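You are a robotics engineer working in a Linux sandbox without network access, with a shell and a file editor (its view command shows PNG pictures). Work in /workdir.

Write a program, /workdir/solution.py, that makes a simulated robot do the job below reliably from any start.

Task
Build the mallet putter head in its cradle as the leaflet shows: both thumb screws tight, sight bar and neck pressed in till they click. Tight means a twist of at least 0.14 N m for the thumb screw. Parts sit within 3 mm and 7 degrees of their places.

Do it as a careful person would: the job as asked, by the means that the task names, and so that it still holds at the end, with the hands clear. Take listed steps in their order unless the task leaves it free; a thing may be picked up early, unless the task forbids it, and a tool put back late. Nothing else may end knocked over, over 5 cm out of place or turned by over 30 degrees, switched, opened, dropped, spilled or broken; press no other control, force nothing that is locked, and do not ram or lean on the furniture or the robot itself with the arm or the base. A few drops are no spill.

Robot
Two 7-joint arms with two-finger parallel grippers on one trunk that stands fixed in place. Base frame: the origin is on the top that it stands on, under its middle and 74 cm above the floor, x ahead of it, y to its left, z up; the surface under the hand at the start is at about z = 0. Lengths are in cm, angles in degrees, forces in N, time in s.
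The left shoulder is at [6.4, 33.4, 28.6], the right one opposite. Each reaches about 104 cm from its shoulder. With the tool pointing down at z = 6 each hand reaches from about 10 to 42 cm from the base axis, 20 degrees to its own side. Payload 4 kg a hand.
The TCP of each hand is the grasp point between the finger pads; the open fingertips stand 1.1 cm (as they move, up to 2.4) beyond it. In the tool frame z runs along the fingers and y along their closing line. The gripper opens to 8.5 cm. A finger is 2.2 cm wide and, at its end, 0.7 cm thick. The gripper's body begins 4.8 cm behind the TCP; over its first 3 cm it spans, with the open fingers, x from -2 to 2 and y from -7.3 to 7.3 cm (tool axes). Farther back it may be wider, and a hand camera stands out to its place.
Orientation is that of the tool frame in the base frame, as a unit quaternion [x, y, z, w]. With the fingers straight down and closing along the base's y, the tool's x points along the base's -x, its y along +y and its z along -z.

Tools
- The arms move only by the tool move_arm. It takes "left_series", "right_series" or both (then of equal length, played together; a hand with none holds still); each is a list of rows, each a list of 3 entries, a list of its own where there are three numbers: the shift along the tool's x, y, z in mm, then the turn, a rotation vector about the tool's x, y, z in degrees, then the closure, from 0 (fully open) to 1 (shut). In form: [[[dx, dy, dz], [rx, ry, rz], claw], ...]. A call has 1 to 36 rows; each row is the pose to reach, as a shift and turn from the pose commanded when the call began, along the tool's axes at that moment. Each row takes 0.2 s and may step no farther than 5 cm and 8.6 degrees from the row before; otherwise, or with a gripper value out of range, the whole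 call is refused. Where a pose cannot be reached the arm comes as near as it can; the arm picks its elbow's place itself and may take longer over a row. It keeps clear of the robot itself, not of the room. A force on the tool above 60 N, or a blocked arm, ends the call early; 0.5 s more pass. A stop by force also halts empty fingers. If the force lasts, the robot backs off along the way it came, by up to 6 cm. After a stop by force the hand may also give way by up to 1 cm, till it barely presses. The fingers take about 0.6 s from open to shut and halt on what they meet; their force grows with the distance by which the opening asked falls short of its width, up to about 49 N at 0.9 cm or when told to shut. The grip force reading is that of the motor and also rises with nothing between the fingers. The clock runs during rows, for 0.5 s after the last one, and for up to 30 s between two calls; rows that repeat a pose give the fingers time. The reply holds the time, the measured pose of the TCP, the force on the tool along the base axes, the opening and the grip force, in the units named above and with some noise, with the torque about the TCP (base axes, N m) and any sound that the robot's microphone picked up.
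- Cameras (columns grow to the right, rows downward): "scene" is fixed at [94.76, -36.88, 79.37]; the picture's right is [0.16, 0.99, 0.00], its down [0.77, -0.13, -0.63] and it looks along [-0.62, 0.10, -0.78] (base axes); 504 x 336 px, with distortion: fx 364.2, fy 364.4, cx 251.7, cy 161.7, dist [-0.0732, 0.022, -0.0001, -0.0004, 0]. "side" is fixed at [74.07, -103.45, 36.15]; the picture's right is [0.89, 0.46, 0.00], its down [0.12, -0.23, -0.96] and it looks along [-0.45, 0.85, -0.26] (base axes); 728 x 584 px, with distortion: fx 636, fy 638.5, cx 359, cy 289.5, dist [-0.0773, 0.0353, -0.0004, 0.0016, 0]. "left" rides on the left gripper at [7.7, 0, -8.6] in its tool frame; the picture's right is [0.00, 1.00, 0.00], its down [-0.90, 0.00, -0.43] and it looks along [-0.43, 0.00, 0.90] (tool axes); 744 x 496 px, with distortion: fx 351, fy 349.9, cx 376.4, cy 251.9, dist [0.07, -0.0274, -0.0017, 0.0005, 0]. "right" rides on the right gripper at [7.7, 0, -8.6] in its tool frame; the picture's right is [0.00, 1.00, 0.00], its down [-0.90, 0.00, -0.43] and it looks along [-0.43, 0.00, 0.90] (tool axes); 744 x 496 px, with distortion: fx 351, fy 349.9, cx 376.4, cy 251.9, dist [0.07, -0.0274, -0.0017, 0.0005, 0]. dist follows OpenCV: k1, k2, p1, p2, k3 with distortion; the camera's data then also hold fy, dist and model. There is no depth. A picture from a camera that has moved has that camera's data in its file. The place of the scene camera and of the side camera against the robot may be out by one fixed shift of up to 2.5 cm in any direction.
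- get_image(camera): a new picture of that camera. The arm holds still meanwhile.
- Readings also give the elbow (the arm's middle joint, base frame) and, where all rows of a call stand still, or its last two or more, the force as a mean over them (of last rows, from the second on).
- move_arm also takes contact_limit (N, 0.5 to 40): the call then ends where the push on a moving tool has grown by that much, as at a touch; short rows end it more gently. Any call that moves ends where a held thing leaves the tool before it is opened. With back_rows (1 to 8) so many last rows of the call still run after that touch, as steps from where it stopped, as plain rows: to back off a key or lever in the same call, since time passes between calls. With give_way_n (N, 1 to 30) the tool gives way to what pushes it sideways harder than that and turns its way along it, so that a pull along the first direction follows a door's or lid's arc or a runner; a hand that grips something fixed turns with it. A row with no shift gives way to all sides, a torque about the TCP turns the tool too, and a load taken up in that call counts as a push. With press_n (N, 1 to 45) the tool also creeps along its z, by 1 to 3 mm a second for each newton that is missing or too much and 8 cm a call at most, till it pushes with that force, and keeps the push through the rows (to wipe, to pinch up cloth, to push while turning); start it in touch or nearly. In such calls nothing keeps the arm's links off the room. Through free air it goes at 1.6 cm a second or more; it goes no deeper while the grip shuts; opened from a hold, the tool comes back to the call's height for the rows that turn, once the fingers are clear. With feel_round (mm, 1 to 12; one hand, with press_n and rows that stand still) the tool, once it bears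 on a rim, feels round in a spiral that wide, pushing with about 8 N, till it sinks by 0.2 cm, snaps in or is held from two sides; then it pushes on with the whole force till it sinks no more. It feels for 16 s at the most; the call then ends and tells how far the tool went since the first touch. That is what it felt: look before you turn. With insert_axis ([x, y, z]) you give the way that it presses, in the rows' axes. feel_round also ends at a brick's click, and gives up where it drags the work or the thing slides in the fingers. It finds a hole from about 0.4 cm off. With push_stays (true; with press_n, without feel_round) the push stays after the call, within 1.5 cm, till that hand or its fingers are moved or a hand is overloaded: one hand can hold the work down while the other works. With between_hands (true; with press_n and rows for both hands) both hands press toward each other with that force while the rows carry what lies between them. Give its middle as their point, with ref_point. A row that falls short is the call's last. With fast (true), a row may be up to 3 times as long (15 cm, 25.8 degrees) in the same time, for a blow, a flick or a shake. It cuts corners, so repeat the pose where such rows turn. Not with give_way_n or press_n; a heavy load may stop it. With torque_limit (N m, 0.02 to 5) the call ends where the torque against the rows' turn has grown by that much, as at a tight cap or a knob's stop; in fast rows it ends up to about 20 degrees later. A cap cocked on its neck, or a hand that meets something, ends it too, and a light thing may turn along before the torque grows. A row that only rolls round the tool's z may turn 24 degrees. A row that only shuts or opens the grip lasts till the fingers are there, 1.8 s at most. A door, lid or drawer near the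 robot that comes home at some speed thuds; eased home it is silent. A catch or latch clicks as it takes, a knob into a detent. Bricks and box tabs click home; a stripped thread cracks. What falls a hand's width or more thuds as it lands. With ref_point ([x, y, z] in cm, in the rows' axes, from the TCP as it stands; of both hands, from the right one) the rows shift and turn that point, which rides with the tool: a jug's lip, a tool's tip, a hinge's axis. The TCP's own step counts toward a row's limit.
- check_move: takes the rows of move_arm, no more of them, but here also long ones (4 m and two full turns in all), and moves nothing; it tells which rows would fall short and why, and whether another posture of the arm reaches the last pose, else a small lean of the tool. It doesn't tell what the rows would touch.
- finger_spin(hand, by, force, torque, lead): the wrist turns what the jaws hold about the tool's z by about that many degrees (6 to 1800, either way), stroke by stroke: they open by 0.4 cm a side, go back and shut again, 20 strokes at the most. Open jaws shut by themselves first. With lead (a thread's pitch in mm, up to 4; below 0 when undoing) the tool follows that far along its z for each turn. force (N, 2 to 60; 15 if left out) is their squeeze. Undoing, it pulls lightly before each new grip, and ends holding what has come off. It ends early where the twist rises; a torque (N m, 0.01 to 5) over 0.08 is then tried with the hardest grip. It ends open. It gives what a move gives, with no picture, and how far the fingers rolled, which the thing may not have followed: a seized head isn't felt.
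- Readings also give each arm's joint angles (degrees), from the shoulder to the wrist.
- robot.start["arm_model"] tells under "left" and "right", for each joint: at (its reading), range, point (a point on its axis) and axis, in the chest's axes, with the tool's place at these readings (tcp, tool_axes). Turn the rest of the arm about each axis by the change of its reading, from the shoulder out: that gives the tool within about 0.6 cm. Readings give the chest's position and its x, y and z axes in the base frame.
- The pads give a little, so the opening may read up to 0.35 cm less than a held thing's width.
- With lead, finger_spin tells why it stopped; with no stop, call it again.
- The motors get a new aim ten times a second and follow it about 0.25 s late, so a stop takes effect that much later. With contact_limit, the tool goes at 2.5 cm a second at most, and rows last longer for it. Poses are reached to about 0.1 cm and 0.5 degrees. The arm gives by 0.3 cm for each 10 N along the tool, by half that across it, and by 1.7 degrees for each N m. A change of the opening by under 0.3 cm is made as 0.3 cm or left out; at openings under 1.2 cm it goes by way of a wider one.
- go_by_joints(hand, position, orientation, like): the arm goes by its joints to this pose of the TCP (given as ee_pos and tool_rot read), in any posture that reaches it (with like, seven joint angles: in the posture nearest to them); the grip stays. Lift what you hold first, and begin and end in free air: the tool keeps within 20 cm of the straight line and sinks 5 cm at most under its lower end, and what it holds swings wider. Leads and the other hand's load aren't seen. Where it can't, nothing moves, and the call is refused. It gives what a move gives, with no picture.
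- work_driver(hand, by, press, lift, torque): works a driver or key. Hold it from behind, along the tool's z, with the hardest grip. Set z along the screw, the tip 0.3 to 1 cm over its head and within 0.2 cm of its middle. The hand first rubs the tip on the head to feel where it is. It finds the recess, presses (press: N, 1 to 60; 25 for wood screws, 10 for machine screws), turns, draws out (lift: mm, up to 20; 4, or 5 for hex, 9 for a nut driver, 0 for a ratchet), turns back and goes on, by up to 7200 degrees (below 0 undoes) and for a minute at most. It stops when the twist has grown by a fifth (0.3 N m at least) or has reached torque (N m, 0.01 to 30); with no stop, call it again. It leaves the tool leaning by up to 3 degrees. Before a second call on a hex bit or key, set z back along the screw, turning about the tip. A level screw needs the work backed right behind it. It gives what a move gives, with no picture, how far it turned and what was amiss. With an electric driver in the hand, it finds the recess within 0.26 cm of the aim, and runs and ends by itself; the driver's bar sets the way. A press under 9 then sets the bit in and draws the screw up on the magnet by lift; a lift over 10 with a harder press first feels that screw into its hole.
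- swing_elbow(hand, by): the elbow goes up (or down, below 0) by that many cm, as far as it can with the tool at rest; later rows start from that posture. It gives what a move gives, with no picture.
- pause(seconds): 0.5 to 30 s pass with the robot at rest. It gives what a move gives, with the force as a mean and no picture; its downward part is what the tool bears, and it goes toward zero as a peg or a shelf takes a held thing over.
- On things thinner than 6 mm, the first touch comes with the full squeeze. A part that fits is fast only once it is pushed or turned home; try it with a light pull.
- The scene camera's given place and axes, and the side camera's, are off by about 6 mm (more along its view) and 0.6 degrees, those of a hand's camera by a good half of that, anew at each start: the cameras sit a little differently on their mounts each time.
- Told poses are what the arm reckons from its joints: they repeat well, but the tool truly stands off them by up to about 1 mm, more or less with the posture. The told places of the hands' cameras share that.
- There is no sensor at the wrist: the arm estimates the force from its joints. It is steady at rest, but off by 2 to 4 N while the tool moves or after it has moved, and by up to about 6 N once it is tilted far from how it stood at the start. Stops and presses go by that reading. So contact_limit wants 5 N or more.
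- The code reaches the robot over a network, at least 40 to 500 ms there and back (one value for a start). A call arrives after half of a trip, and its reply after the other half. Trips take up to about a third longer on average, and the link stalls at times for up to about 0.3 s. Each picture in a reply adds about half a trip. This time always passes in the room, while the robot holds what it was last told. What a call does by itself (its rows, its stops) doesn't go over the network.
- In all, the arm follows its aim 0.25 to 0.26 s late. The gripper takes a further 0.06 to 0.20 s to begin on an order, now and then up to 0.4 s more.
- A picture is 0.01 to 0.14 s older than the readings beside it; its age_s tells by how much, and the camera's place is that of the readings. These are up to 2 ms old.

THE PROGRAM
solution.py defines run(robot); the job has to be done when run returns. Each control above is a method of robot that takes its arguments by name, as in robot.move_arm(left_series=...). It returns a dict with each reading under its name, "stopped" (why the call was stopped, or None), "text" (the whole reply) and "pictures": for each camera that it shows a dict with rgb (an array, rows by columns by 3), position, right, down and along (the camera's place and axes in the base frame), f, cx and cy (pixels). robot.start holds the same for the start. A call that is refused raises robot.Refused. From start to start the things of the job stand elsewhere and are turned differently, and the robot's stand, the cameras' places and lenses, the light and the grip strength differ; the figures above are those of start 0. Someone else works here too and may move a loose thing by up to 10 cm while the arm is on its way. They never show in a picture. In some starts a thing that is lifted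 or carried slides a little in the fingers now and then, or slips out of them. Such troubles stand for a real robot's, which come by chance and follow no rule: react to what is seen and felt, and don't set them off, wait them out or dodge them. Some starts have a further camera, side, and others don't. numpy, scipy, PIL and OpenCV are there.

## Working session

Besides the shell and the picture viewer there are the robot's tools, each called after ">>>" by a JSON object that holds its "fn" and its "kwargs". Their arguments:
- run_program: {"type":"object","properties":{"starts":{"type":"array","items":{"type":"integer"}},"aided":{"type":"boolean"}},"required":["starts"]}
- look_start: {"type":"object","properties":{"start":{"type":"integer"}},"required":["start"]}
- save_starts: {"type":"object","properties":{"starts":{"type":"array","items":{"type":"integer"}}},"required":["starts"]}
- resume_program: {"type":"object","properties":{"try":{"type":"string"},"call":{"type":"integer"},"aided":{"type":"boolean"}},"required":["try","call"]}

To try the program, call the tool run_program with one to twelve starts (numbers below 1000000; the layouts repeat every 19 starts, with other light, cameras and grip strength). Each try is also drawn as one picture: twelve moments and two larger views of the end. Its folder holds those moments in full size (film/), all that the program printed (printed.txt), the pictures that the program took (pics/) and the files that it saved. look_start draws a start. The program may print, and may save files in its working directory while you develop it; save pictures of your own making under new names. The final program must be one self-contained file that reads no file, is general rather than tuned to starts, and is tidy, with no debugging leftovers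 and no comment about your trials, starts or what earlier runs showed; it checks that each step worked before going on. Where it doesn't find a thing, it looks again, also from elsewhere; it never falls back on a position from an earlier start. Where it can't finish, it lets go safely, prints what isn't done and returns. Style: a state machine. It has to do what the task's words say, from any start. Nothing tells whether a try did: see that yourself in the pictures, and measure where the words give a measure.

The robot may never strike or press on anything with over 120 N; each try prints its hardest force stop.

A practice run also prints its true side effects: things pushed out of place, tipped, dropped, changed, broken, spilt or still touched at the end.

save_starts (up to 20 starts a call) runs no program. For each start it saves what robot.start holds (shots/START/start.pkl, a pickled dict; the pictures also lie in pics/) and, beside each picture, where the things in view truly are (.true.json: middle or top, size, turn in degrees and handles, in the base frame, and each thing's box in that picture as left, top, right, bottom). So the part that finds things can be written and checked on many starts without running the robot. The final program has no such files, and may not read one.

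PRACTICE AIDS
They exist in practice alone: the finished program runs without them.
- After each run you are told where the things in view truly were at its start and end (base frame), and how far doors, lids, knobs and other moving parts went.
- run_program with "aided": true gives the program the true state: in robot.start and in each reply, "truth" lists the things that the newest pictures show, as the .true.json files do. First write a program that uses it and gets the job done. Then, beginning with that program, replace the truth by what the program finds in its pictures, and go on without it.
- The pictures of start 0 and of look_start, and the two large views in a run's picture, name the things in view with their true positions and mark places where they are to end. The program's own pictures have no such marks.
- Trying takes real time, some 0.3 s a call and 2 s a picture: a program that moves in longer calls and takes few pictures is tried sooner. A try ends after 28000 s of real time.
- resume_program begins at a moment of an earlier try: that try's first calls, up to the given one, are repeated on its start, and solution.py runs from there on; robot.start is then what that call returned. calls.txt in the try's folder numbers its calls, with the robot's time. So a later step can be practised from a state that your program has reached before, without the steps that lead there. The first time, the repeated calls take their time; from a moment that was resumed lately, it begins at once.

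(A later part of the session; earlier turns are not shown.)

```bash
cd /workdir && ls -la . src dev && wc -l src/*.py && cat build.sh && cat src/00_head.py src/10_geometry.py src/15_hand.py
```

```text
.:
total 148
drwxr-xr-x  9 agent agent   4096 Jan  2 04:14 .
drwxr-xr-x 22 root  root    4096 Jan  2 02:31 ..
-rwxr-xr-x  1 agent agent    298 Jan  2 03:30 build.sh
drwxr-xr-x  2 agent agent   4096 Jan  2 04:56 dev
drwxr-xr-x  2 agent agent   4096 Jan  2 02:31 pics
drwxr-xr-x 24 agent agent   4096 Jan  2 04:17 runs
drwxr-xr-x 27 agent agent   4096 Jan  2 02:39 shots
-rw-r--r--  1 agent agent 103185 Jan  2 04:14 solution.py
drwxr-xr-x  2 agent agent   4096 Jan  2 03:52 src
drwxr-xr-x  3 agent agent   4096 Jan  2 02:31 start0
drwxr-xr-x  3 agent agent   4096 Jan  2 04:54 tmp

dev:
total 168
drwxr-xr-x 2 agent agent 4096 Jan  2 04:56 .
drwxr-xr-x 9 agent agent 4096 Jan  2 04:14 ..
-rw-r--r-- 1 agent agent 3040 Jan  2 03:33 col.py
-rw-r--r-- 1 agent agent 1012 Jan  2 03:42 d1.py
-rw-r--r-- 1 agent agent  713 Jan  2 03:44 d2.py
-rw-r--r-- 1 agent agent  452 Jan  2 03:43 d3.py
-rw-r--r-- 1 agent agent 8949 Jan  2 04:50 dv.py
-rw-r--r-- 1 agent agent  886 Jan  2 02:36 e1.py
-rw-r--r-- 1 agent agent 1026 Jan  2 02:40 e2.py
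-rw-r--r-- 1 agent agent 1931 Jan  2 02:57 e3.py
-rw-r--r-- 1 agent agent 1829 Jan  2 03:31 e4.py
-rw-r--r-- 1 agent agent 4033 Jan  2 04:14 hook.py
-rw-r--r-- 1 agent agent 1698 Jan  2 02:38 kin0.py
-rw-r--r-- 1 agent agent 1029 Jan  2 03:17 m2.py
-rw-r--r-- 1 agent agent  933 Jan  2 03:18 m3.py
-rw-r--r-- 1 agent agent 1351 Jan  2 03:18 m4.py
-rw-r--r-- 1 agent agent 2449 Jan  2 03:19 m5.py
-rw-r--r-- 1 agent agent 1118 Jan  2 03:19 m6.py
-rw-r--r-- 1 agent agent  465 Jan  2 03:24 m7.py
-rw-r--r-- 1 agent agent  952 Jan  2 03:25 m8.py
-rw-r--r-- 1 agent agent 3615 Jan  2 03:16 m_all.py
-rw-r--r-- 1 agent agent 1711 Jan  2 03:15 m_body.py
-rw-r--r-- 1 agent agent  777 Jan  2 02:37 mont.py
-rw-r--r-- 1 agent agent 3163 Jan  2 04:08 ov.py
-rw-r--r-- 1 agent agent  386 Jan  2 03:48 p1.py
-rw-r--r-- 1 agent agent 2350 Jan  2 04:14 p2.py
-rw-r--r-- 1 agent agent 1526 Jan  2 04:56 p3.py
-rw-r--r-- 1 agent agent  213 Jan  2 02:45 pk2png.py
-rw-r--r-- 1 agent agent 1190 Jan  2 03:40 q1.py
-rw-r--r-- 1 agent agent  866 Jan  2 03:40 q2.py
-rw-r--r-- 1 agent agent 1635 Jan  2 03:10 rect.py
-rw-r--r-- 1 agent agent 1217 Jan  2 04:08 rp.py
-rw-r--r-- 1 agent agent 1457 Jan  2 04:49 slide.py
-rw-r--r-- 1 agent agent 1756 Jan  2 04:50 snap.py
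-rw-r--r-- 1 agent agent  514 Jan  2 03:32 sv.py
-rw-r--r-- 1 agent agent  699 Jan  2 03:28 t1.py
-rw-r--r-- 1 agent agent  200 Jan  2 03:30 t2.py
-rw-r--r-- 1 agent agent  758 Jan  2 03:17 tab.py
-rw-r--r-- 1 agent agent 2125 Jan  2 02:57 x2.py
-rw-r--r-- 1 agent agent 2212 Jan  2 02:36 xlib.py

src:
total 128
drwxr-xr-x 2 agent agent  4096 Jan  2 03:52 .
drwxr-xr-x 9 agent agent  4096 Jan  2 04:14 ..
-rw-r--r-- 1 agent agent   731 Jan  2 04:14 00_head.py
-rw-r--r-- 1 agent agent  9090 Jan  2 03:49 10_geometry.py
-rw-r--r-- 1 agent agent  3548 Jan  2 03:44 15_hand.py
-rw-r--r-- 1 agent agent  8713 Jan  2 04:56 20_models.py
-rw-r--r-- 1 agent agent 12971 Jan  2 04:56 30_view.py
-rw-r--r-- 1 agent agent 19832 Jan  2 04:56 40_find.py
-rw-r--r-- 1 agent agent  9772 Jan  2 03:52 50_arm.py
-rw-r--r-- 1 agent agent  3278 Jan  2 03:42 55_scene.py
-rw-r--r-- 1 agent agent 13404 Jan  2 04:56 60_plan.py
-rw-r--r-- 1 agent agent 19054 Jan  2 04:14 70_job.py
    19 src/00_head.py
   216 src/10_geometry.py
    71 src/15_hand.py
   187 src/20_models.py
   253 src/30_view.py
   357 src/40_find.py
   211 src/50_arm.py
    59 src/55_scene.py
   251 src/60_plan.py
   411 src/70_job.py
  2035 total
#!/bin/bash
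# ./build.sh            final program; ./build.sh dev [extra files]  with logging hook
cd /workdir
if [ "$1" = dev ]; then shift; cat src/*.py "$@" dev/hook.py > solution.py; else cat src/*.py > solution.py; fi
python3 -m py_compile solution.py && wc -l solution.py; rm -rf __pycache__
"""Builds the mallet putter head in its cradle.

Lengths are in cm, angles in degrees, forces in N.  A pose is a 4 x 4 matrix.  The frames of the
cradle and of all parts have x along the putter's face, y towards its back and z up, with z = 0
at the underside.

Every thing is known as a solid model.  It is found in the pictures of the hand cameras by its
colours and then measured by its edges.  Grips and ways are planned against these models, and a
state machine works through the steps of the leaflet, checking each before it goes on.
"""
import functools
import itertools

import cv2
import numpy as np
from scipy.optimize import linprog
from scipy.sparse.csgraph import dijkstra
from scipy.spatial.transform import Rotation


# ------------------------------------------------------------------------------------------------
# Poses and solids
# ------------------------------------------------------------------------------------------------

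UP = np.array([0.0, 0.0, 1.0])


def unit(v):
    v = np.asarray(v, float)
    return v / np.maximum(np.linalg.norm(v, axis=-1, keepdims=True), 1e-9)


def cross(a, b):
    return a[..., [1, 2, 0]] * b[..., [2, 0, 1]] - a[..., [2, 0, 1]] * b[..., [1, 2, 0]]


def pose_of(rotation, place):
    pose = np.eye(4)
    pose[:3, :3], pose[:3, 3] = rotation, place
    return pose


def shift(x=0.0, y=0.0, z=0.0):
    return pose_of(np.eye(3), (x, y, z))


def turn(x=0.0, y=0.0, z=0.0):
    return pose_of(cv2.Rodrigues(np.radians([x, y, z]))[0], (0, 0, 0))


def inverse(pose):
    return pose_of(pose[:3, :3].T, -pose[:3, :3].T @ pose[:3, 3])


def apply(pose, points):
    return np.asarray(points, float) @ pose[:3, :3].T + pose[:3, 3]


def rotation_vector(rotation):
    skew = rotation[[2, 0, 1], [1, 2, 0]] - rotation[[1, 2, 0], [2, 0, 1]]
    sine, cosine = np.linalg.norm(skew) / 2, (np.trace(rotation) - 1) / 2
    if cosine < -0.99:
        return Rotation.from_matrix(rotation).as_rotvec(degrees=True)
    return np.degrees(np.arctan2(sine, cosine)) * skew / max(2 * sine, 1e-12)


def difference(a, b):
    """Distance and angle between two poses."""
    return (np.linalg.norm(a[:3, 3] - b[:3, 3]),
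            np.linalg.norm(rotation_vector(a[:3, :3].T @ b[:3, :3])))


def between(a, b, share):
    rotation = a @ turn(*share * rotation_vector(a[:3, :3].T @ b[:3, :3]))
    return pose_of(rotation[:3, :3], a[:3, 3] + share * (b[:3, 3] - a[:3, 3]))


def mean_pose(poses):
    poses = np.array(poses)
    return pose_of(Rotation.from_matrix(poses[:, :3, :3]).mean().as_matrix(), poses[:, :3, 3].mean(0))


def angle_between(a, b):
    return np.degrees(np.arccos(np.clip(unit(a) @ unit(b), -1, 1)))


def tilt_of(pose):
    return angle_between(pose[:3, 2], UP)


def yaw_of(pose):
    return np.degrees(np.arctan2(pose[1, 0], pose[0, 0]))


def flat(x, y, z, yaw):
    return shift(x, y, z) @ turn(z=yaw)


def swung(pose, axis, target):
    """The pose, turned the shortest way about its origin till that axis of it lies along target."""
    normal = cross(pose[:3, axis], unit(target))
    rotation = turn(*unit(normal) * angle_between(pose[:3, axis], target))
    return pose_of(rotation[:3, :3] @ pose[:3, :3], pose[:3, 3])


def circle(radius, x=0.0, y=0.0, sides=28):
    angles = np.arange(sides) * 2 * np.pi / sides
    return radius * 1.003 * np.c_[np.cos(angles), np.sin(angles)] + (x, y)


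def rectangle(x0, x1, y0, y1, radius=0.0):
    arc = np.radians([11, 34, 56, 79] if radius else [45])
    centres = ((x1 - radius, y1 - radius), (x0 + radius, y1 - radius),
               (x0 + radius, y0 + radius), (x1 - radius, y0 + radius))
    return np.vstack([centre + 1.018 * radius * np.c_[np.cos(arc + k * np.pi / 2),
                                                      np.sin(arc + k * np.pi / 2)]
                      for k, centre in enumerate(np.array(centres))])


def dee(half, front, waist, back, power):
    """A straight front, straight sides up to the waist, and a superellipse for the back."""
    angles = np.linspace(0, np.pi, 27)
    x, y = np.cos(angles), np.sin(angles)
    radius = (np.abs(x) ** power + np.abs(y) ** power) ** (-1 / power)
    curve = np.c_[half * radius * x, waist + (back - waist) * radius * y]
    return np.vstack([[half, front], curve, [-half, front]])


class Prism:
    """A convex outline (anticlockwise), drawn out from low to high along the z of a frame."""

    def __init__(self, outline, low, high, frame=np.eye(4)):
        self.outline, self.low, self.high, self.frame = np.array(outline, float), low, high, frame
        sides = unit(np.roll(self.outline, -1, 0) - self.outline)
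        self.outward = np.c_[sides[:, 1], -sides[:, 0], np.zeros(len(sides))]
        self.normals = np.vstack([self.outward, -UP, UP]) @ frame[:3, :3].T
        self.offsets = (np.r_[(self.outward[:, :2] * self.outline).sum(1), -low, high]
                        + self.normals @ frame[:3, 3])
        self.corners = apply(frame, [(x, y, z) for z in (low, high) for x, y in self.outline])

    def distance(self, points, faces=slice(None)):
        """Signed, and never more than the true distance."""
        return (points @ self.normals[faces].T - self.offsets[faces]).max(-1)

    def span(self, points, rays):
        """Where rays from the points enter and leave."""
        rate = rays @ self.normals.T
        rate[np.abs(rate) < 1e-9] = 1e-9
        steps = (self.offsets - points @ self.normals.T) / rate
        return np.where(rate < 0, steps, -np.inf).max(1), np.where(rate > 0, steps, np.inf).min(1)

    def edge_samples(self, step):
        """Points on all edges, each with its tangent and the normals of the two faces there."""
        ends = np.vstack([self.outline, self.outline[:1]])
        run = np.r_[0, np.cumsum(np.linalg.norm(np.diff(ends, axis=0), axis=1))]
        count = max(int(run[-1] / step), 12)
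        along = (np.arange(count) + 0.5) * run[-1] / count
        ring = np.c_[np.interp(along, run, ends[:, 0]), np.interp(along, run, ends[:, 1])]
        outward = self.outward[np.searchsorted(run, along) - 1]
        rows = [np.c_[ring, np.full(count, z), cross(UP, outward), outward, np.tile(face, (count, 1))]
                for z, face in ((self.low, -UP), (self.high, UP))]
        count = max(int((self.high - self.low) / step), 2)
        for z in self.low + (np.arange(count) + 0.5) * (self.high - self.low) / count:
            rows.append(np.c_[self.outline, np.tile([z, 0, 0, 1], (len(self.outline), 1)),
                              self.outward, np.roll(self.outward, 1, 0)])
        samples = np.vstack(rows).reshape(-1, 4, 3) @ self.frame[:3, :3].T
        samples[:, 0] += self.frame[:3, 3]
        return samples


def box(x0, x1, y0, y1, z0, z1, radius=0.0, frame=np.eye(4)):
    return Prism(rectangle(x0, x1, y0, y1, radius), z0, z1, frame)


def rod(radius, z0, z1, x=0.0, y=0.0, frame=np.eye(4)):
    return Prism(circle(radius, x, y), z0, z1, frame)


class Solid:
    """Prisms put together, with others cut out of them from above; from z = 0, right through."""

    def __init__(self, add, cut=(), step=0.25):
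        self.add, self.cut, self.step = list(add), list(cut), step
        self.corners = np.vstack([prism.corners for prism in self.add])
        self.centre = (self.corners.min(0) + self.corners.max(0)) / 2
        self.radius = np.linalg.norm(self.corners - self.centre, axis=1).max()
        self._edges = None

    def distance(self, points):
        distance = np.min([prism.distance(points) for prism in self.add], axis=0)
        for prism in self.cut:
            distance = np.maximum(distance, -prism.distance(points, slice(-1 if prism.low else -2)))
        return distance

    def edges(self):
        """Samples of the edges that are left in the solid, and which of them are creases."""
        if self._edges is None:
            samples = np.vstack([prism.edge_samples(self.step) for prism in self.add + self.cut])
            point, tangent, first, second = samples.transpose(1, 0, 2)
            crease = (first * second).sum(1) < 0.8
            across = cross(tangent, first)
            inside = sum(self.distance(point + 0.01 * a * first + 0.01 * b * across) < 0
                         for a in (-1, 1) for b in (-1, 1))
            rim = unit(first + second) * 0.01
            skin = (self.distance(point + rim) > 0) & (self.distance(point - rim) < 0)
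            keep = np.where(crease, inside % 2 == 1, skin)
            self._edges = samples[keep], crease[keep]
        return self._edges

    def hit(self, points, rays):
        """How far rays go from the points till they are in the solid (inf if they miss it)."""
        adds = [prism.span(points, rays) for prism in self.add]
        cuts = [prism.span(points, rays) for prism in self.cut]
        steps = np.array([enter for enter, _ in adds] + [leave for _, leave in cuts])
        steps = np.clip(steps, 0, 1e6) + 0.02
        solid = np.any([(steps > enter) & (steps < leave) for enter, leave in adds], axis=0)
        for enter, leave in cuts:
            solid &= (steps < enter - 0.01) | (steps > leave)
        return np.where(solid, steps - 0.02, np.inf).min(0)

    def hides(self, points, eye):
        rays = eye - points
        lengths = np.linalg.norm(rays, axis=1)
        rays = rays / lengths[:, None]
        return self.hit(points + 0.05 * rays, rays) < lengths

    def visible_edges(self, eye):
        """Points and tangents of the creases and outlines that show from the eye."""
        samples, crease = self.edges()
        point, tangent, first, second = samples.transpose(1, 0, 2)
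        outline = ((eye - point) * first).sum(1) * ((eye - point) * second).sum(1) < 0
        point, tangent = point[crease | outline], tangent[crease | outline]
        seen = ~self.hides(point, eye)
        return point[seen], tangent[seen]



# ------------------------------------------------------------------------------------------------
# The hand, in the tool frame
# ------------------------------------------------------------------------------------------------

FULL_OPENING = 8.5
WRIST = 31.0
DOWN = turn(y=180)
MOUNT = pose_of(np.array([[0, -0.9021, -0.4315], [1, 0, 0], [0, -0.4315, 0.9021]]), (7.66, 0, -8.63))
HAND_BALLS = np.array([(0, 0, -8.8, 4.1), (0, 0, -12, 4.2), (0, 0, -16, 4.3), (0, 0, -20, 4.5),
                       (0, 0, -24, 4.5), (0, 0, -28, 4.8), (0, 0, -WRIST, 5.2),
                       (0, 2.6, -6.8, 2.2), (0, -2.6, -6.8, 2.2), (0, 0, -6.8, 2.2),
                       (-4.3, 0, -9.7, 2.3), (-4.3, 0, -11.4, 2.3), (8.2, 0, -10.2, 2.6),
                       (5.6, 3, -15.7, 2.6), (5.6, -3, -15.7, 2.6), (5.6, 0, -15.7, 2.6)])


def tip_reach(opening):
    """How far the fingertips stand beyond the TCP."""
    return np.sqrt(5.75 ** 2 - (opening / 2 - 0.55) ** 2) - 3.3


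def lean_of(tools):
    """How far tools lean from straight down."""
    return np.degrees(np.arccos(np.clip(-tools[..., 2, 2], -1, 1)))


def finger_prisms(opening):
    """Pad, its backing, knuckle, inner and outer link of both fingers."""
    y, z = opening / 2, tip_reach(opening)
    outlines = (([(y, z - 3.75), (y + 0.7, z - 3.75), (y + 0.7, z), (y, z)], 1.1),
                ([(y + 0.7, z - 3.8), (y + 1.4, z - 3.8), (y + 1.35, z - 0.65), (y + 0.7, z - 0.6)], 0.8),
                ([(y + 0.1, z - 5.4), (y + 3.2, z - 5.6), (y + 3.1, z - 4.4), (y + 1.4, z - 3.7),
                  (y + 0.1, z - 3.7)], 1.4),
                ([(0.6, -7.6), (1.6, -8.4), (y + 1.3, z - 4.9), (y + 0.1, z - 4.1)], 1.95),
                ([(0.4 * y + 3.4, z - 10.6), (0.4 * y + 5.4, z - 10.6), (y + 3.2, z - 5.0),
                  (y + 1.9, z - 5.0)], 1.4))
    return [Prism(outline, -half, half, turn(z=side) @ turn(y=90) @ turn(z=90))
            for side in (0, 180) for outline, half in outlines]


def open_pads():
    """The pads of the open hand as its camera sees them: rubber on a plate, with round corners."""
    y, z = FULL_OPENING / 2, tip_reach(FULL_OPENING)
    outline = np.vstack([[(1.1, 3.73 - z), (-1.1, 3.73 - z)], rectangle(-1.1, 1.1, -z, 3, 0.51)[8:]])
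    return Solid([Prism(outline, y + inner, y + outer, turn(z=side) @ turn(x=-90))
                  for side in (0, 180) for inner, outer in ((0, 0.105), (0.125, 0.655))])


PADS = open_pads()


@functools.lru_cache(maxsize=None)
def hand_balls(opening):
    """Balls (x, y, z, radius) that cover the hand; mere points near the fingertips."""
    y, z = opening / 2, tip_reach(opening)
    balls = [(x, y + out, z - back, 0) for x in np.linspace(-1.1, 1.1, 5)
             for out, back in ((0, 0), (0.7, 0), (0, 0.7), (0, 1.5), (0, 2.6), (0, 3.7))]
    balls += [(x, y + 0.7, z - back, 0) for x in (-1.1, 1.1) for back in (0.7, 1.5, 2.6)]
    balls += [(x, y + 1.35, z - back, 0) for x in (-0.75, 0, 0.75) for back in (0.65, 1.5, 2.6)]
    balls += [(x, y + out, z - 4.8, 1.0) for x in (-0.8, 0.8) for out in (1.0, 2.3)]
    balls += [(0, y + 2.2, z - 6.3, 1.5), (0, 0.6 * y + 3.5, z - 8.6, 1.7)]
    balls = np.array(balls)
    return np.vstack([HAND_BALLS, balls, balls * (1, -1, 1, 1)])


def carried(poses, balls):
    """The balls as they lie at each of the poses."""
    poses = np.asarray(poses).reshape(-1, 4, 4)
    centres = balls[:, :3] @ poses[:, :3, :3].transpose(0, 2, 1) + poses[:, None, :3, 3]
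    return np.concatenate([centres, np.broadcast_to(balls[:, 3:], centres.shape[:2] + (1,))], -1)
```

```bash
cd /workdir && cat src/20_models.py
```

```text
# ------------------------------------------------------------------------------------------------
# The things of the job
# ------------------------------------------------------------------------------------------------

class Pinch:
    """Where the pads may meet a part.  point: the middle between the two patches that they may
    touch; patch: half its width and height; azimuth: the turn of the closing line from the
    part's y; width: that of the part there."""

    def __init__(self, point, patch, azimuth, width, cost=0.0):
        self.frame, self.patch = shift(*point) @ turn(z=azimuth), patch
        self.width, self.cost = width, cost


class Kind:
    """A sort of thing.  colour: of the faces that point up.  rests: how it can lie on a flat top,
    the usual way first; it may be put down in the first few (stands).  spins: the turns that
    leave it looking the same.  sink: how deep the fingers set it into its seat."""

    def __init__(self, name, solid, colour, rests=(np.eye(4),), spins=(0,), pinches=(), sink=0.0,
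                 stands=1):
        self.name, self.solid, self.colour = name, solid, colour
        self.pinches, self.sink, self.stands = pinches, sink, stands
        self.spins = np.array([turn(z=spin) for spin in spins])
        self.round = len(spins) > 4
        self.rests = []
        for rest in rests:
            corners, centre = apply(rest, solid.corners), apply(rest, solid.centre)
            self.rests.append(shift(-centre[0], -centre[1], -corners[:, 2].min()) @ rest)
        points = solid.edges()[0][:, 0]
        points = points[np.unique(np.round(points / 0.6), axis=0, return_index=True)[1]]
        self.balls = np.c_[points, np.zeros(len(points))]
        self.size = np.ptp(apply(self.rests[0], solid.corners), axis=0)

    def yaws(self, rest, step):
        """The turns worth telling apart when it lies like this."""
        if abs(rest[2, 2]) < 0.99:
            return range(0, 360, step)
        return [0] if self.round else range(0, 360 // len(self.spins), step)

    def alike(self, pose, model):
        """Of the poses that look like the pose, the one that is turned most like the model."""
        if self.round:
            turned = swung(model, 2, pose[:3, 2])
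            return pose_of(turned[:3, :3], pose[:3, 3])
        return min(pose @ self.spins, key=lambda other: difference(other, model)[1])

    def mismatch(self, pose, model):
        """Distance and angle between two poses, as far as they show."""
        middle = shift(*self.solid.centre)
        return difference(self.alike(pose, model) @ middle, model @ middle)


FRONT_POCKETS = ((-4.1, -1.8), (4.1, -1.8))
REAR_POCKETS = ((-3.1, 2.8), (3.1, 2.8))
SCREW_HOLES = ((-3.3, 0.5), (3.3, 0.5))
SOCKET = (4.0, -3.7)
BLOCK_SOCKET = (4.5, 3.9)
BLOCK_SLOT = (-5.0, 4.05)
BLOCK_HOLES = ((-6.0, -4.15), (-1.0, -4.15))
ALL_ROUND = range(0, 360, 15)


def keyed_square(half, x=0.0, y=0.0):
    return np.array([(1, -1), (1, 1), (-0.35, 1), (-1, 0.35), (-1, -1)]) * half + (x, y)


def weight_kind(name, colour):
    return Kind(name, Solid([rod(0.9, 0, 1.35), rod(0.61, 1.35, 2.15)], step=0.18), colour,
                (np.eye(4), turn(y=90), turn(y=180)), ALL_ROUND,
                [Pinch((0, 0, 1.8), (0.05, 0.35), 0, 1.22), Pinch((0, 0, 0.9), (0.05, 0.45), 0, 1.8)],
                sink=1.4, stands=2)


CRADLE = Kind("cradle", Solid(
    [box(-7.19, 7.19, -6.68, 6.68, 0, 1.6, 0.8), box(-9.33, 9.33, -1.66, 0.67, 0, 0.45)]
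    + [rod(0.46, 0.45, 0.7, x, -0.45) for x in (-8.43, 8.43)],
    [Prism(dee(5.7, -5.2, -1.3, 5.2, 2.8), 0.8, 1.6)]), "black")

LEAFLET = Kind("leaflet", Solid(
    [Prism([(-9.65, 0), (9.65, 0), (4.2, 26.5)], -21, 21, turn(y=90) @ turn(z=90))], step=1.0), "white")

BLOCK = Kind("parts block", Solid(
    [box(-9.5, 9.5, -6.5, 6.5, 0, 1.4, 0.3)],
    [box(-0.57, 0.57, -0.57, 0.57, 0.2, 1.4, frame=shift(*BLOCK_SOCKET)),
     box(-2.78, 2.78, -0.29, 0.29, 0.2, 1.4, frame=shift(*BLOCK_SLOT))]
    + [rod(0.33, 0.2, 1.4, *place) for place in BLOCK_HOLES]), "wood")

REST = Kind("crown rest", Solid(
    [box(-6.2, 6.2, 3.1, 4.1, 0, 1), box(-6.2, 6.2, -4.1, -3.1, 0, 1), box(-0.5, 0.5, -3.5, 3.5, 0, 0.6)]),
    "wood", spins=(0, 180))

BODY = Kind("mallet body", Solid(
    [Prism(dee(5.6, -4.42, -1.3, 5.1, 2.8), 0, 1.8), box(-5.6, 5.6, -5.1, -4.42, 0, 2.6, 0.2)],
    [box(-2.77, 2.77, -4.95, -4.39, 0.4, 2.6), box(-2.42, 2.42, -5.1, -4.95, 0.4, 2.6),
     box(-2.3, 2.3, -6, -3.5, 1.82, 3),
     box(-1.2, 1.2, -1.9, 2.7, 0.4, 1.8, 0.3), Prism(keyed_square(0.55, *SOCKET), 0.4, 1.8)]
    + [rod(0.95, 0.4, 1.8, *place) for place in FRONT_POCKETS + REAR_POCKETS]
    + [rod(0.325, 0.5, 1.8, *place) for place in SCREW_HOLES]), "steel",
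    pinches=[Pinch((x, -0.2, 1.2), (1, 0.6), 90, 4.4) for x in (-3.4, 3.4)], sink=0.8)

CROWN = Kind("crown plate", Solid(
    [Prism(dee(5.6, -4.32, -1.3, 5.08, 2.8), 0, 0.8)],
    [box(-1.51, 1.51, -2.21, 3.01, 0, 0.8, 0.15), box(3.41, 4.6, -4.4, -3.1, 0, 0.8)]
    + [rod(0.75, 0, 0.8, *place) for place in FRONT_POCKETS + REAR_POCKETS]
    + [rod(0.38, 0, 0.8, *place) for place in SCREW_HOLES]), "blue",
    pinches=[Pinch((x, -0.5, 0.45), (1, 0.35), 90, 4.09) for x in (-3.555, 3.555)]
    + [Pinch((0, 4.045, 0.45), (1, 0.35), 0, 2.07, 1.0)])

INSERT = Kind("face insert", Solid([box(-2.7, 2.7, -0.24, 0.24, 0, 2.2)], step=0.18), "white",
              (np.eye(4), turn(x=90)), (0, 180),
              [Pinch((0, 0, 1.8), (1, 0.4), 0, 0.48), Pinch((0, 0, 1.7), (0.24, 0.3), 90, 5.4, 1.0)],
              sink=1.4)

BRASS = weight_kind("brass weight", "brass")

RED = weight_kind("red weight", "red")

SCREW = Kind("thumb screw", Solid([rod(0.3, 0, 1.1), rod(0.99, 1.1, 2.05)], step=0.18), "steel",
             (np.eye(4), turn(y=90), turn(y=180), turn(y=57.5)), ALL_ROUND,
             [Pinch((0, 0, 1.68), (0.05, 0.37), 0, 2.0)], sink=0.8, stands=2)

BAR = Kind("sight bar", Solid([box(-1.45, 1.45, -2.55, 2.55, 0, 1, 0.1)],
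                              [box(-0.1, 0.1, -2.42, 2.42, 0.97, 1)], step=0.18), "white",
           (np.eye(4), turn(y=90), turn(y=180)), (0, 180),
           [Pinch((0, 0, 0.6), (1, 0.4), 90, 2.9), Pinch((0, 0, 0.6), (1, 0.4), 0, 5.1)],
           sink=0.4, stands=2)

NECK = Kind("putter neck", Solid(
    [Prism(keyed_square(0.5), 0, 1.8), box(-0.64, 0.64, -0.64, 0.64, 1.8, 4.8),
     box(-0.64, 0.64, -2.03, 0.64, 4.28, 5.25),
     rod(0.62, 0, 3.0, frame=shift(0, -1.38, 5.15) @ turn(y=18))], step=0.18), "steel",
    (turn(y=-90), turn(x=-90), turn(y=78)),
    pinches=[Pinch((0, -0.7, 4.7), (0.64, 0.55), 0, 2.68), Pinch((0, 0, 4.5), (0.6, 0.7), 90, 1.28, 1.0)],
    sink=1.8)

STOCK = {CRADLE: 1, BLOCK: 1, BODY: 1, CROWN: 1, REST: 1, BRASS: 2, RED: 2, BAR: 1, NECK: 1, SCREW: 2,
         INSERT: 1}
CARRIERS = [CRADLE, BLOCK, BODY, CROWN, REST]
LIKELY, SURE = 0.42, 0.66
FIRM = (0.5, 0.5, 0.02, 0.02, 0.02, 12)
SHAKY = (0.3, 0.3, 0.03, 6, 6, 8)
LOOSE = (0.5, 0.5, 0.5, 8, 8, 12)

POLE = Solid([rod(4.9, 0, 8), box(-12, 7.5, -3.3, 3.3, 7.5, 11.5),
              rod(2.4, 0, 120, frame=shift(0.5, 0, 10) @ turn(y=-16))])


class Thing:
    """matches: how well the points on its edges agreed with the pictures; colour: how well that did.
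    scale: their pixels to the cm.  spread: how freely it was fitted; FIRM where it lies flat on
    something, SHAKY in a hole, and LOOSE otherwise."""

    def __init__(self, kind, pose, spread=FIRM):
        self.kind, self.pose, self.spread = kind, pose, spread
        self.matches, self.colour, self.scale = np.zeros(1), 0.0, 0.0
        self.seated = self.held = False

    def adopt(self, reading):
        self.pose, self.spread = reading.pose, reading.spread
        self.matches, self.colour, self.scale = reading.matches, reading.colour, reading.scale

    @property
    def centre(self):
        return apply(self.pose, self.kind.solid.centre)

    @property
    def edges(self):
        return self.matches.mean()

    @property
    def score(self):
        return np.sqrt(self.edges * max(self.colour, 0.0))

    @property
    def merit(self):
        """For choosing between readings of one picture: the score, with a gain for explaining
        more edges and a doubt about unusual ways of lying that are seen from afar."""
        usual = angle_between(self.pose[2, :3], self.kind.rests[0][2, :3]) < 35
        return self.score + 0.15 * np.log1p(self.matches.sum()) - (0 if usual else 0.6 / max(self.scale, 1))

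    def overlaps(self, other, margin=-0.2):
        return any(a.kind.solid.distance(apply(inverse(a.pose), points)).min() < margin
                   for a, b in ((self, other), (other, self))
                   for points in [np.vstack([b.centre, apply(b.pose, b.kind.balls[:, :3])])])
```

```bash
cd /workdir && cat src/30_view.py
```

```text
# ------------------------------------------------------------------------------------------------
# Pictures, and measuring by edges
# ------------------------------------------------------------------------------------------------

HUES = (("green", 0, 0), ("grey", 0.13, 0.14), ("grey", 0.18, 0.07), ("grey", 0.08, 0.2),
        ("tan", 0.34, -0.15), ("tan", 0.27, -0.06), ("yellow", 0.35, -0.68), ("yellow", 0.25, -0.45),
        ("yellow", 0.12, -0.3), ("red", 0.65, 0.05), ("red", 1.2, 0.05), ("blue", -0.15, 0.58),
        ("blue", 0, 0.38))
COLOURS = {"mat": (["green"], -9, 9), "black": (["grey"], -9, 0.2), "steel": (["grey"], -9, 9),
           "white": (["grey"], -0.45, 9), "wood": (["tan"], -9, 9), "brass": (["yellow", "tan"], -9, 9),
           "red": (["red"], -9, 9), "blue": (["blue"], -9, 9), "print": (["grey", "blue"], -9, 9)}
GLOBE = unit([way for way in itertools.product((-1, 0, 1), repeat=3) if any(way)])


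def sample(image, pixels):
    pixels = np.asarray(pixels, np.float32)
    count = pixels.size // 2
    grid = np.zeros((count // 1024 + 1, 1024, 2), np.float32)
    grid.reshape(-1, 2)[:count] = pixels.reshape(-1, 2)
    values = cv2.remap(image, grid, None, cv2.INTER_LINEAR, borderMode=cv2.BORDER_REPLICATE)
    return values.reshape((-1,) + image.shape[2:])[:count].reshape(pixels.shape[:-1] + image.shape[2:])


class Lens:
    """Where a hand's camera is told to sit on the tool, and how it truly sits off that."""

    def __init__(self):
        self.mount, self.error = MOUNT, np.eye(4)


class View:
    """A picture of a hand's camera, the tool's pose as read before it, and balls round the arms."""

    def __init__(self, picture, lens, reading, opening, blinds):
        self.rgb, self.lens = np.asarray(picture["rgb"]), lens
        self.reading, self.opening, self.blinds = reading, opening, blinds
        axes = np.array([picture["right"], picture["down"], picture["along"]], float).T
        self.told = pose_of(Rotation.from_matrix(axes).as_matrix(), picture["position"])
        self.focal = np.array([picture["f"], picture.get("fy", picture["f"])], float)
        self.middle = np.array([picture["cx"], picture["cy"]], float)
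        self.distortion = np.array(picture.get("dist", np.zeros(5)), float)
        self.image = cv2.GaussianBlur(self.rgb.astype(np.float32), (0, 0), 0.7)

    def clear(self):
        """The pixels that the robot does not hide."""
        hidden = np.ones(self.rgb.shape[:2], np.uint8)
        hidden[2:-14, 2:-2] = 0
        for prism in finger_prisms(self.opening):
            self.paint(hidden, apply(self.tool, prism.corners))
        for prism in POLE.add:
            self.paint(hidden, prism.corners)
        for ball in self.blinds:
            self.paint(hidden, ball[:3] + ball[3] * GLOBE)
        return cv2.dilate(hidden, np.ones((7, 7), np.uint8)) == 0

    def colours(self):
        """The name of each pixel's hue, and the log of its brightness, judged against the mat."""
        logs = np.log(cv2.GaussianBlur(self.image, (0, 0), 0.7) + 6)
        red, blue, light = logs[..., 0] - logs[..., 1], logs[..., 2] - logs[..., 1], logs[..., 1]
        green = self.clear & (red < -0.05) & (blue < 0) & (red + blue < -0.25)
        if green.sum() > 500:
            red, blue, light = (plane - np.median(plane[green]) for plane in (red, blue, light))
        else:
            red, blue, light = red + 0.14, blue + 0.2, light - np.median(light)
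        nearest = np.argmin([(red - r) ** 2 + (blue - b) ** 2 for _, r, b in HUES], axis=0)
        return nearest.astype(np.uint8), light

    def coloured(self, colour):
        hues, darkest, lightest = COLOURS[colour]
        nearest, light = self.colours
        return np.array([name in hues for name, _, _ in HUES])[nearest] & (light > darkest) & (light < lightest)

    @property
    def tool(self):
        return self.told @ inverse(self.lens.mount)

    @property
    def pose(self):
        return self.told @ self.lens.error

    @property
    def eye(self):
        return self.pose[:3, 3]

    def project(self, points):
        local = apply(inverse(self.pose), points)
        plane = np.clip(local[..., :2] / np.maximum(local[..., 2:], 0.5), -1.5, 1.5)
        x, y = plane[..., 0], plane[..., 1]
        square = np.minimum(x * x + y * y, 2.2)
        k1, k2, p1, p2, k3 = self.distortion
        gain = 1 + square * (k1 + square * (k2 + square * k3))
        bent = np.stack([x * gain + 2 * p1 * x * y + p2 * (square + 2 * x * x),
                         y * gain + p1 * (square + 2 * y * y) + 2 * p2 * x * y], -1)
        return np.where(local[..., 2:] > 0.5, bent * self.focal + self.middle, -1000.0)

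    def rays(self, pixels):
        plane = (np.asarray(pixels, float).reshape(-1, 1, 2) - self.middle) / self.focal
        plane = cv2.undistortPoints(plane, np.eye(3), self.distortion)[:, 0]
        return unit(np.c_[plane, np.ones(len(plane))] @ self.pose[:3, :3].T)

    def on_plane(self, pixels, height):
        rays = self.rays(pixels)
        return self.eye + rays * ((height - self.eye[2]) / np.minimum(rays[:, 2], -0.05))[:, None]

    def scale(self, point):
        """Pixels to the cm at a point."""
        return self.focal[0] / max(apply(inverse(self.pose), point)[2], 1.0)

    def shows(self, pixels):
        column, row = np.moveaxis(np.rint(pixels).astype(int), -1, 0)
        rows, columns = self.clear.shape
        return self.clear[np.clip(row, 0, rows - 1), np.clip(column, 0, columns - 1)]

    def paint(self, mask, corners, value=1):
        """Fills in the picture of a convex body."""
        corners = corners[apply(inverse(self.pose), corners)[:, 2] > 0.5]
        if len(corners) > 16:
            pixels = self.project(corners)
        elif len(corners) > 2:
            shares = np.linspace(0, 1, 5)[:, None, None, None]
            pixels = self.project(shares * corners + (1 - shares) * corners[:, None]).reshape(-1, 2)
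        else:
            return
        hull = cv2.convexHull(np.rint(pixels * 16).astype(np.int32))
        cv2.fillConvexPoly(mask, hull, value, shift=4)

    def silhouette(self, solid, pose):
        mask = np.zeros(self.rgb.shape[:2], np.uint8)
        for prism in solid.add:
            self.paint(mask, apply(pose, prism.corners))
        for prism in solid.cut:
            if not prism.low:
                self.paint(mask, apply(pose, prism.corners[len(prism.outline):]), 0)
        return mask

    def model_edges(self, solid, pose, others=()):
        """The edges that should show: points of the solid, their pixels, and normals there."""
        points, tangents = solid.visible_edges(apply(inverse(pose), self.eye))
        world = apply(pose, points)
        pixels = self.project(world)
        along = self.project(world + 0.02 * tangents @ pose[:3, :3].T) - pixels
        seen = pixels[:, 1] < len(self.rgb) - 4 if solid is PADS else self.shows(pixels)
        seen &= np.linalg.norm(along, axis=1) > 0.05
        for other in others:
            if seen.any():
                back = inverse(other.pose)
                seen[seen] = ~other.kind.solid.hides(apply(back, world[seen]), apply(back, self.eye))
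        along = unit(along[seen])
        return points[seen], pixels[seen], np.c_[along[:, 1], -along[:, 0]]

    def find_edges(self, pixels, normals, reach):
        """The offset to the likeliest edge along each normal, and the strength of that edge."""
        steps = np.arange(-reach - 1.5, reach + 1.51, 0.5)
        line = pixels[:, None] + steps[:, None] * normals[:, None]
        along = normals[:, None, ::-1] * (-1.2, 1.2)
        profile = sum(sample(self.image, line + side * along) for side in (-1, 0, 1)) / 3
        change = profile[:, 2:] - profile[:, :-2]
        grey = change.mean(-1, keepdims=True)
        slope = np.linalg.norm(grey + 2.5 * (change - grey), axis=-1)
        slope /= np.sqrt(profile[:, 1:-1].mean((1, 2))[:, None] / 100 + 0.15)
        left, middle, right = slope[:, :-2], slope[:, 1:-1], slope[:, 2:]
        offsets = steps[2:-2]
        merit = np.where((middle >= left) & (middle > right), middle / (middle + 25), 0)
        best = np.argmax(merit * np.exp(-0.7 * (offsets / reach) ** 2), axis=1)
        rows = np.arange(len(pixels))
        left, middle, right = left[rows, best], middle[rows, best], right[rows, best]
        fine = 0.25 * (right - left) / np.maximum(2 * middle - left - right, 1e-6)
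        return offsets[best] + np.clip(fine, -0.25, 0.25), np.where(merit[rows, best] > 0, middle, 0)


def edge_trust(strength):
    return np.clip((strength - 3) / 12, 0, 1)


def fit_edges(things, views, spread, reaches, others=(), axes=np.eye(3), lens=None):
    """Moves the things as one body till their edges lie on those of the pictures, and gives for
    each point on these edges how well it then agrees, from 0 to 1.

    spread: how far they may be off along and about the axes.  reaches: how far (pixels) edges are
    sought in each round.  others: things that may hide them.  With a lens, its error is found as
    well, from the things and from the pads of the open hand.
    """
    stiffness = 1 / np.r_[spread, [0.4] * 3 + [0.5] * 3 if lens else [1e-6] * 6] ** 2
    moved = np.zeros(12)
    for reach in reaches:
        found = []
        for view, thing in itertools.product(views, things + [None] * bool(lens)):
            points, pixels, normals = view.model_edges(PADS, view.tool) if thing is None else view.model_edges(
                thing.kind.solid, thing.pose, [other for other in (*things, *others) if other is not thing])
            if len(points) > 3:
                offsets, strength = view.find_edges(pixels, normals, reach)
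                found.append((view, thing, points, pixels + offsets[:, None] * normals, normals,
                              edge_trust(strength)))
        if not found:
            return np.zeros(1)
        trust = np.concatenate([entry[-1] for entry in found])
        for width in (0.6 * reach, 0.4 * reach, 0.25 * reach):
            centre = things[0].centre if things else np.zeros(3)
            rows, gaps = [], []
            for view, thing, points, targets, normals, _ in found:
                world, camera = apply(thing.pose if thing else view.tool, points), view.pose
                local = apply(inverse(camera), world)
                slope = normals * view.focal / local[:, 2:]
                slope = np.c_[slope, -(slope * local[:, :2]).sum(1) / local[:, 2]]
                push = slope @ camera[:3, :3].T * bool(thing)
                rows.append(np.c_[push @ axes, np.radians(cross(world - centre, push)) @ axes,
                                  -slope, -np.radians(cross(local, slope))])
                gaps.append(((targets - view.project(world)) * normals).sum(1))
            rows, gaps = np.vstack(rows), np.concatenate(gaps)
            weights = trust / (1 + (gaps / width) ** 2) ** 2 / (2 * width) ** 2
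            step = np.linalg.solve(rows.T @ (rows * weights[:, None]) + np.diag(stiffness),
                                   rows.T @ (weights * gaps) - stiffness * moved)
            moved += step
            motion = shift(*centre + axes @ step[:3]) @ turn(*axes @ step[3:6]) @ shift(*-centre)
            for thing in things:
                thing.pose = motion @ thing.pose
            if lens:
                lens.error = lens.error @ shift(*step[6:9]) @ turn(*step[9:])
    return trust / (1 + gaps ** 4)


def reaches_for(error, scale):
    """Rounds of an edge fit that may start so many cm off, at so many pixels to the cm."""
    return np.r_[np.geomspace(max(error * scale, 3), 2, 4), 2]


def climb(rate, low, high, scatter):
    """The numbers between low and high that rate best, by a random search that narrows down."""
    generator = np.random.default_rng(0)
    guesses = generator.uniform(low, high, (6000, len(low)))
    for share in (1.0, 0.5, 0.25):
        best = guesses[np.argsort(-rate(guesses))[:60]]
        guesses = np.repeat(best, 25, 0) + share * generator.normal(0, scatter, (1500, len(low)))
    return guesses[np.argmax(rate(guesses))]


def calibrate_by_pads(views):
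    """Finds the error of a lens from where it shows the pads of the open hand."""
    view, lens = views[0], views[0].lens
    lens.mount, lens.error = mean_pose([inverse(each.reading) @ each.told for each in views]), np.eye(4)
    grey = cv2.GaussianBlur(np.log(np.mean([each.image for each in views], (0, 3)) + 6), (0, 0), 1.5)
    slopes = np.dstack(np.gradient(grey)[::-1])
    points, _, normals = view.model_edges(PADS, view.tool)

    def rate(offsets):
        pixels = view.project(apply(view.tool, points) - (offsets @ view.told[:3, :3].T)[:, None])
        return np.sqrt(np.abs((sample(slopes, pixels) * normals).sum(-1))).sum(-1)

    lens.error = shift(*climb(rate, (-1, -1, -1.5), (1, 1, 1.5), (0.06, 0.06, 0.12)))
    fit_edges([], views, [1] * 6, (5, 3, 2, 2), lens=lens)
```

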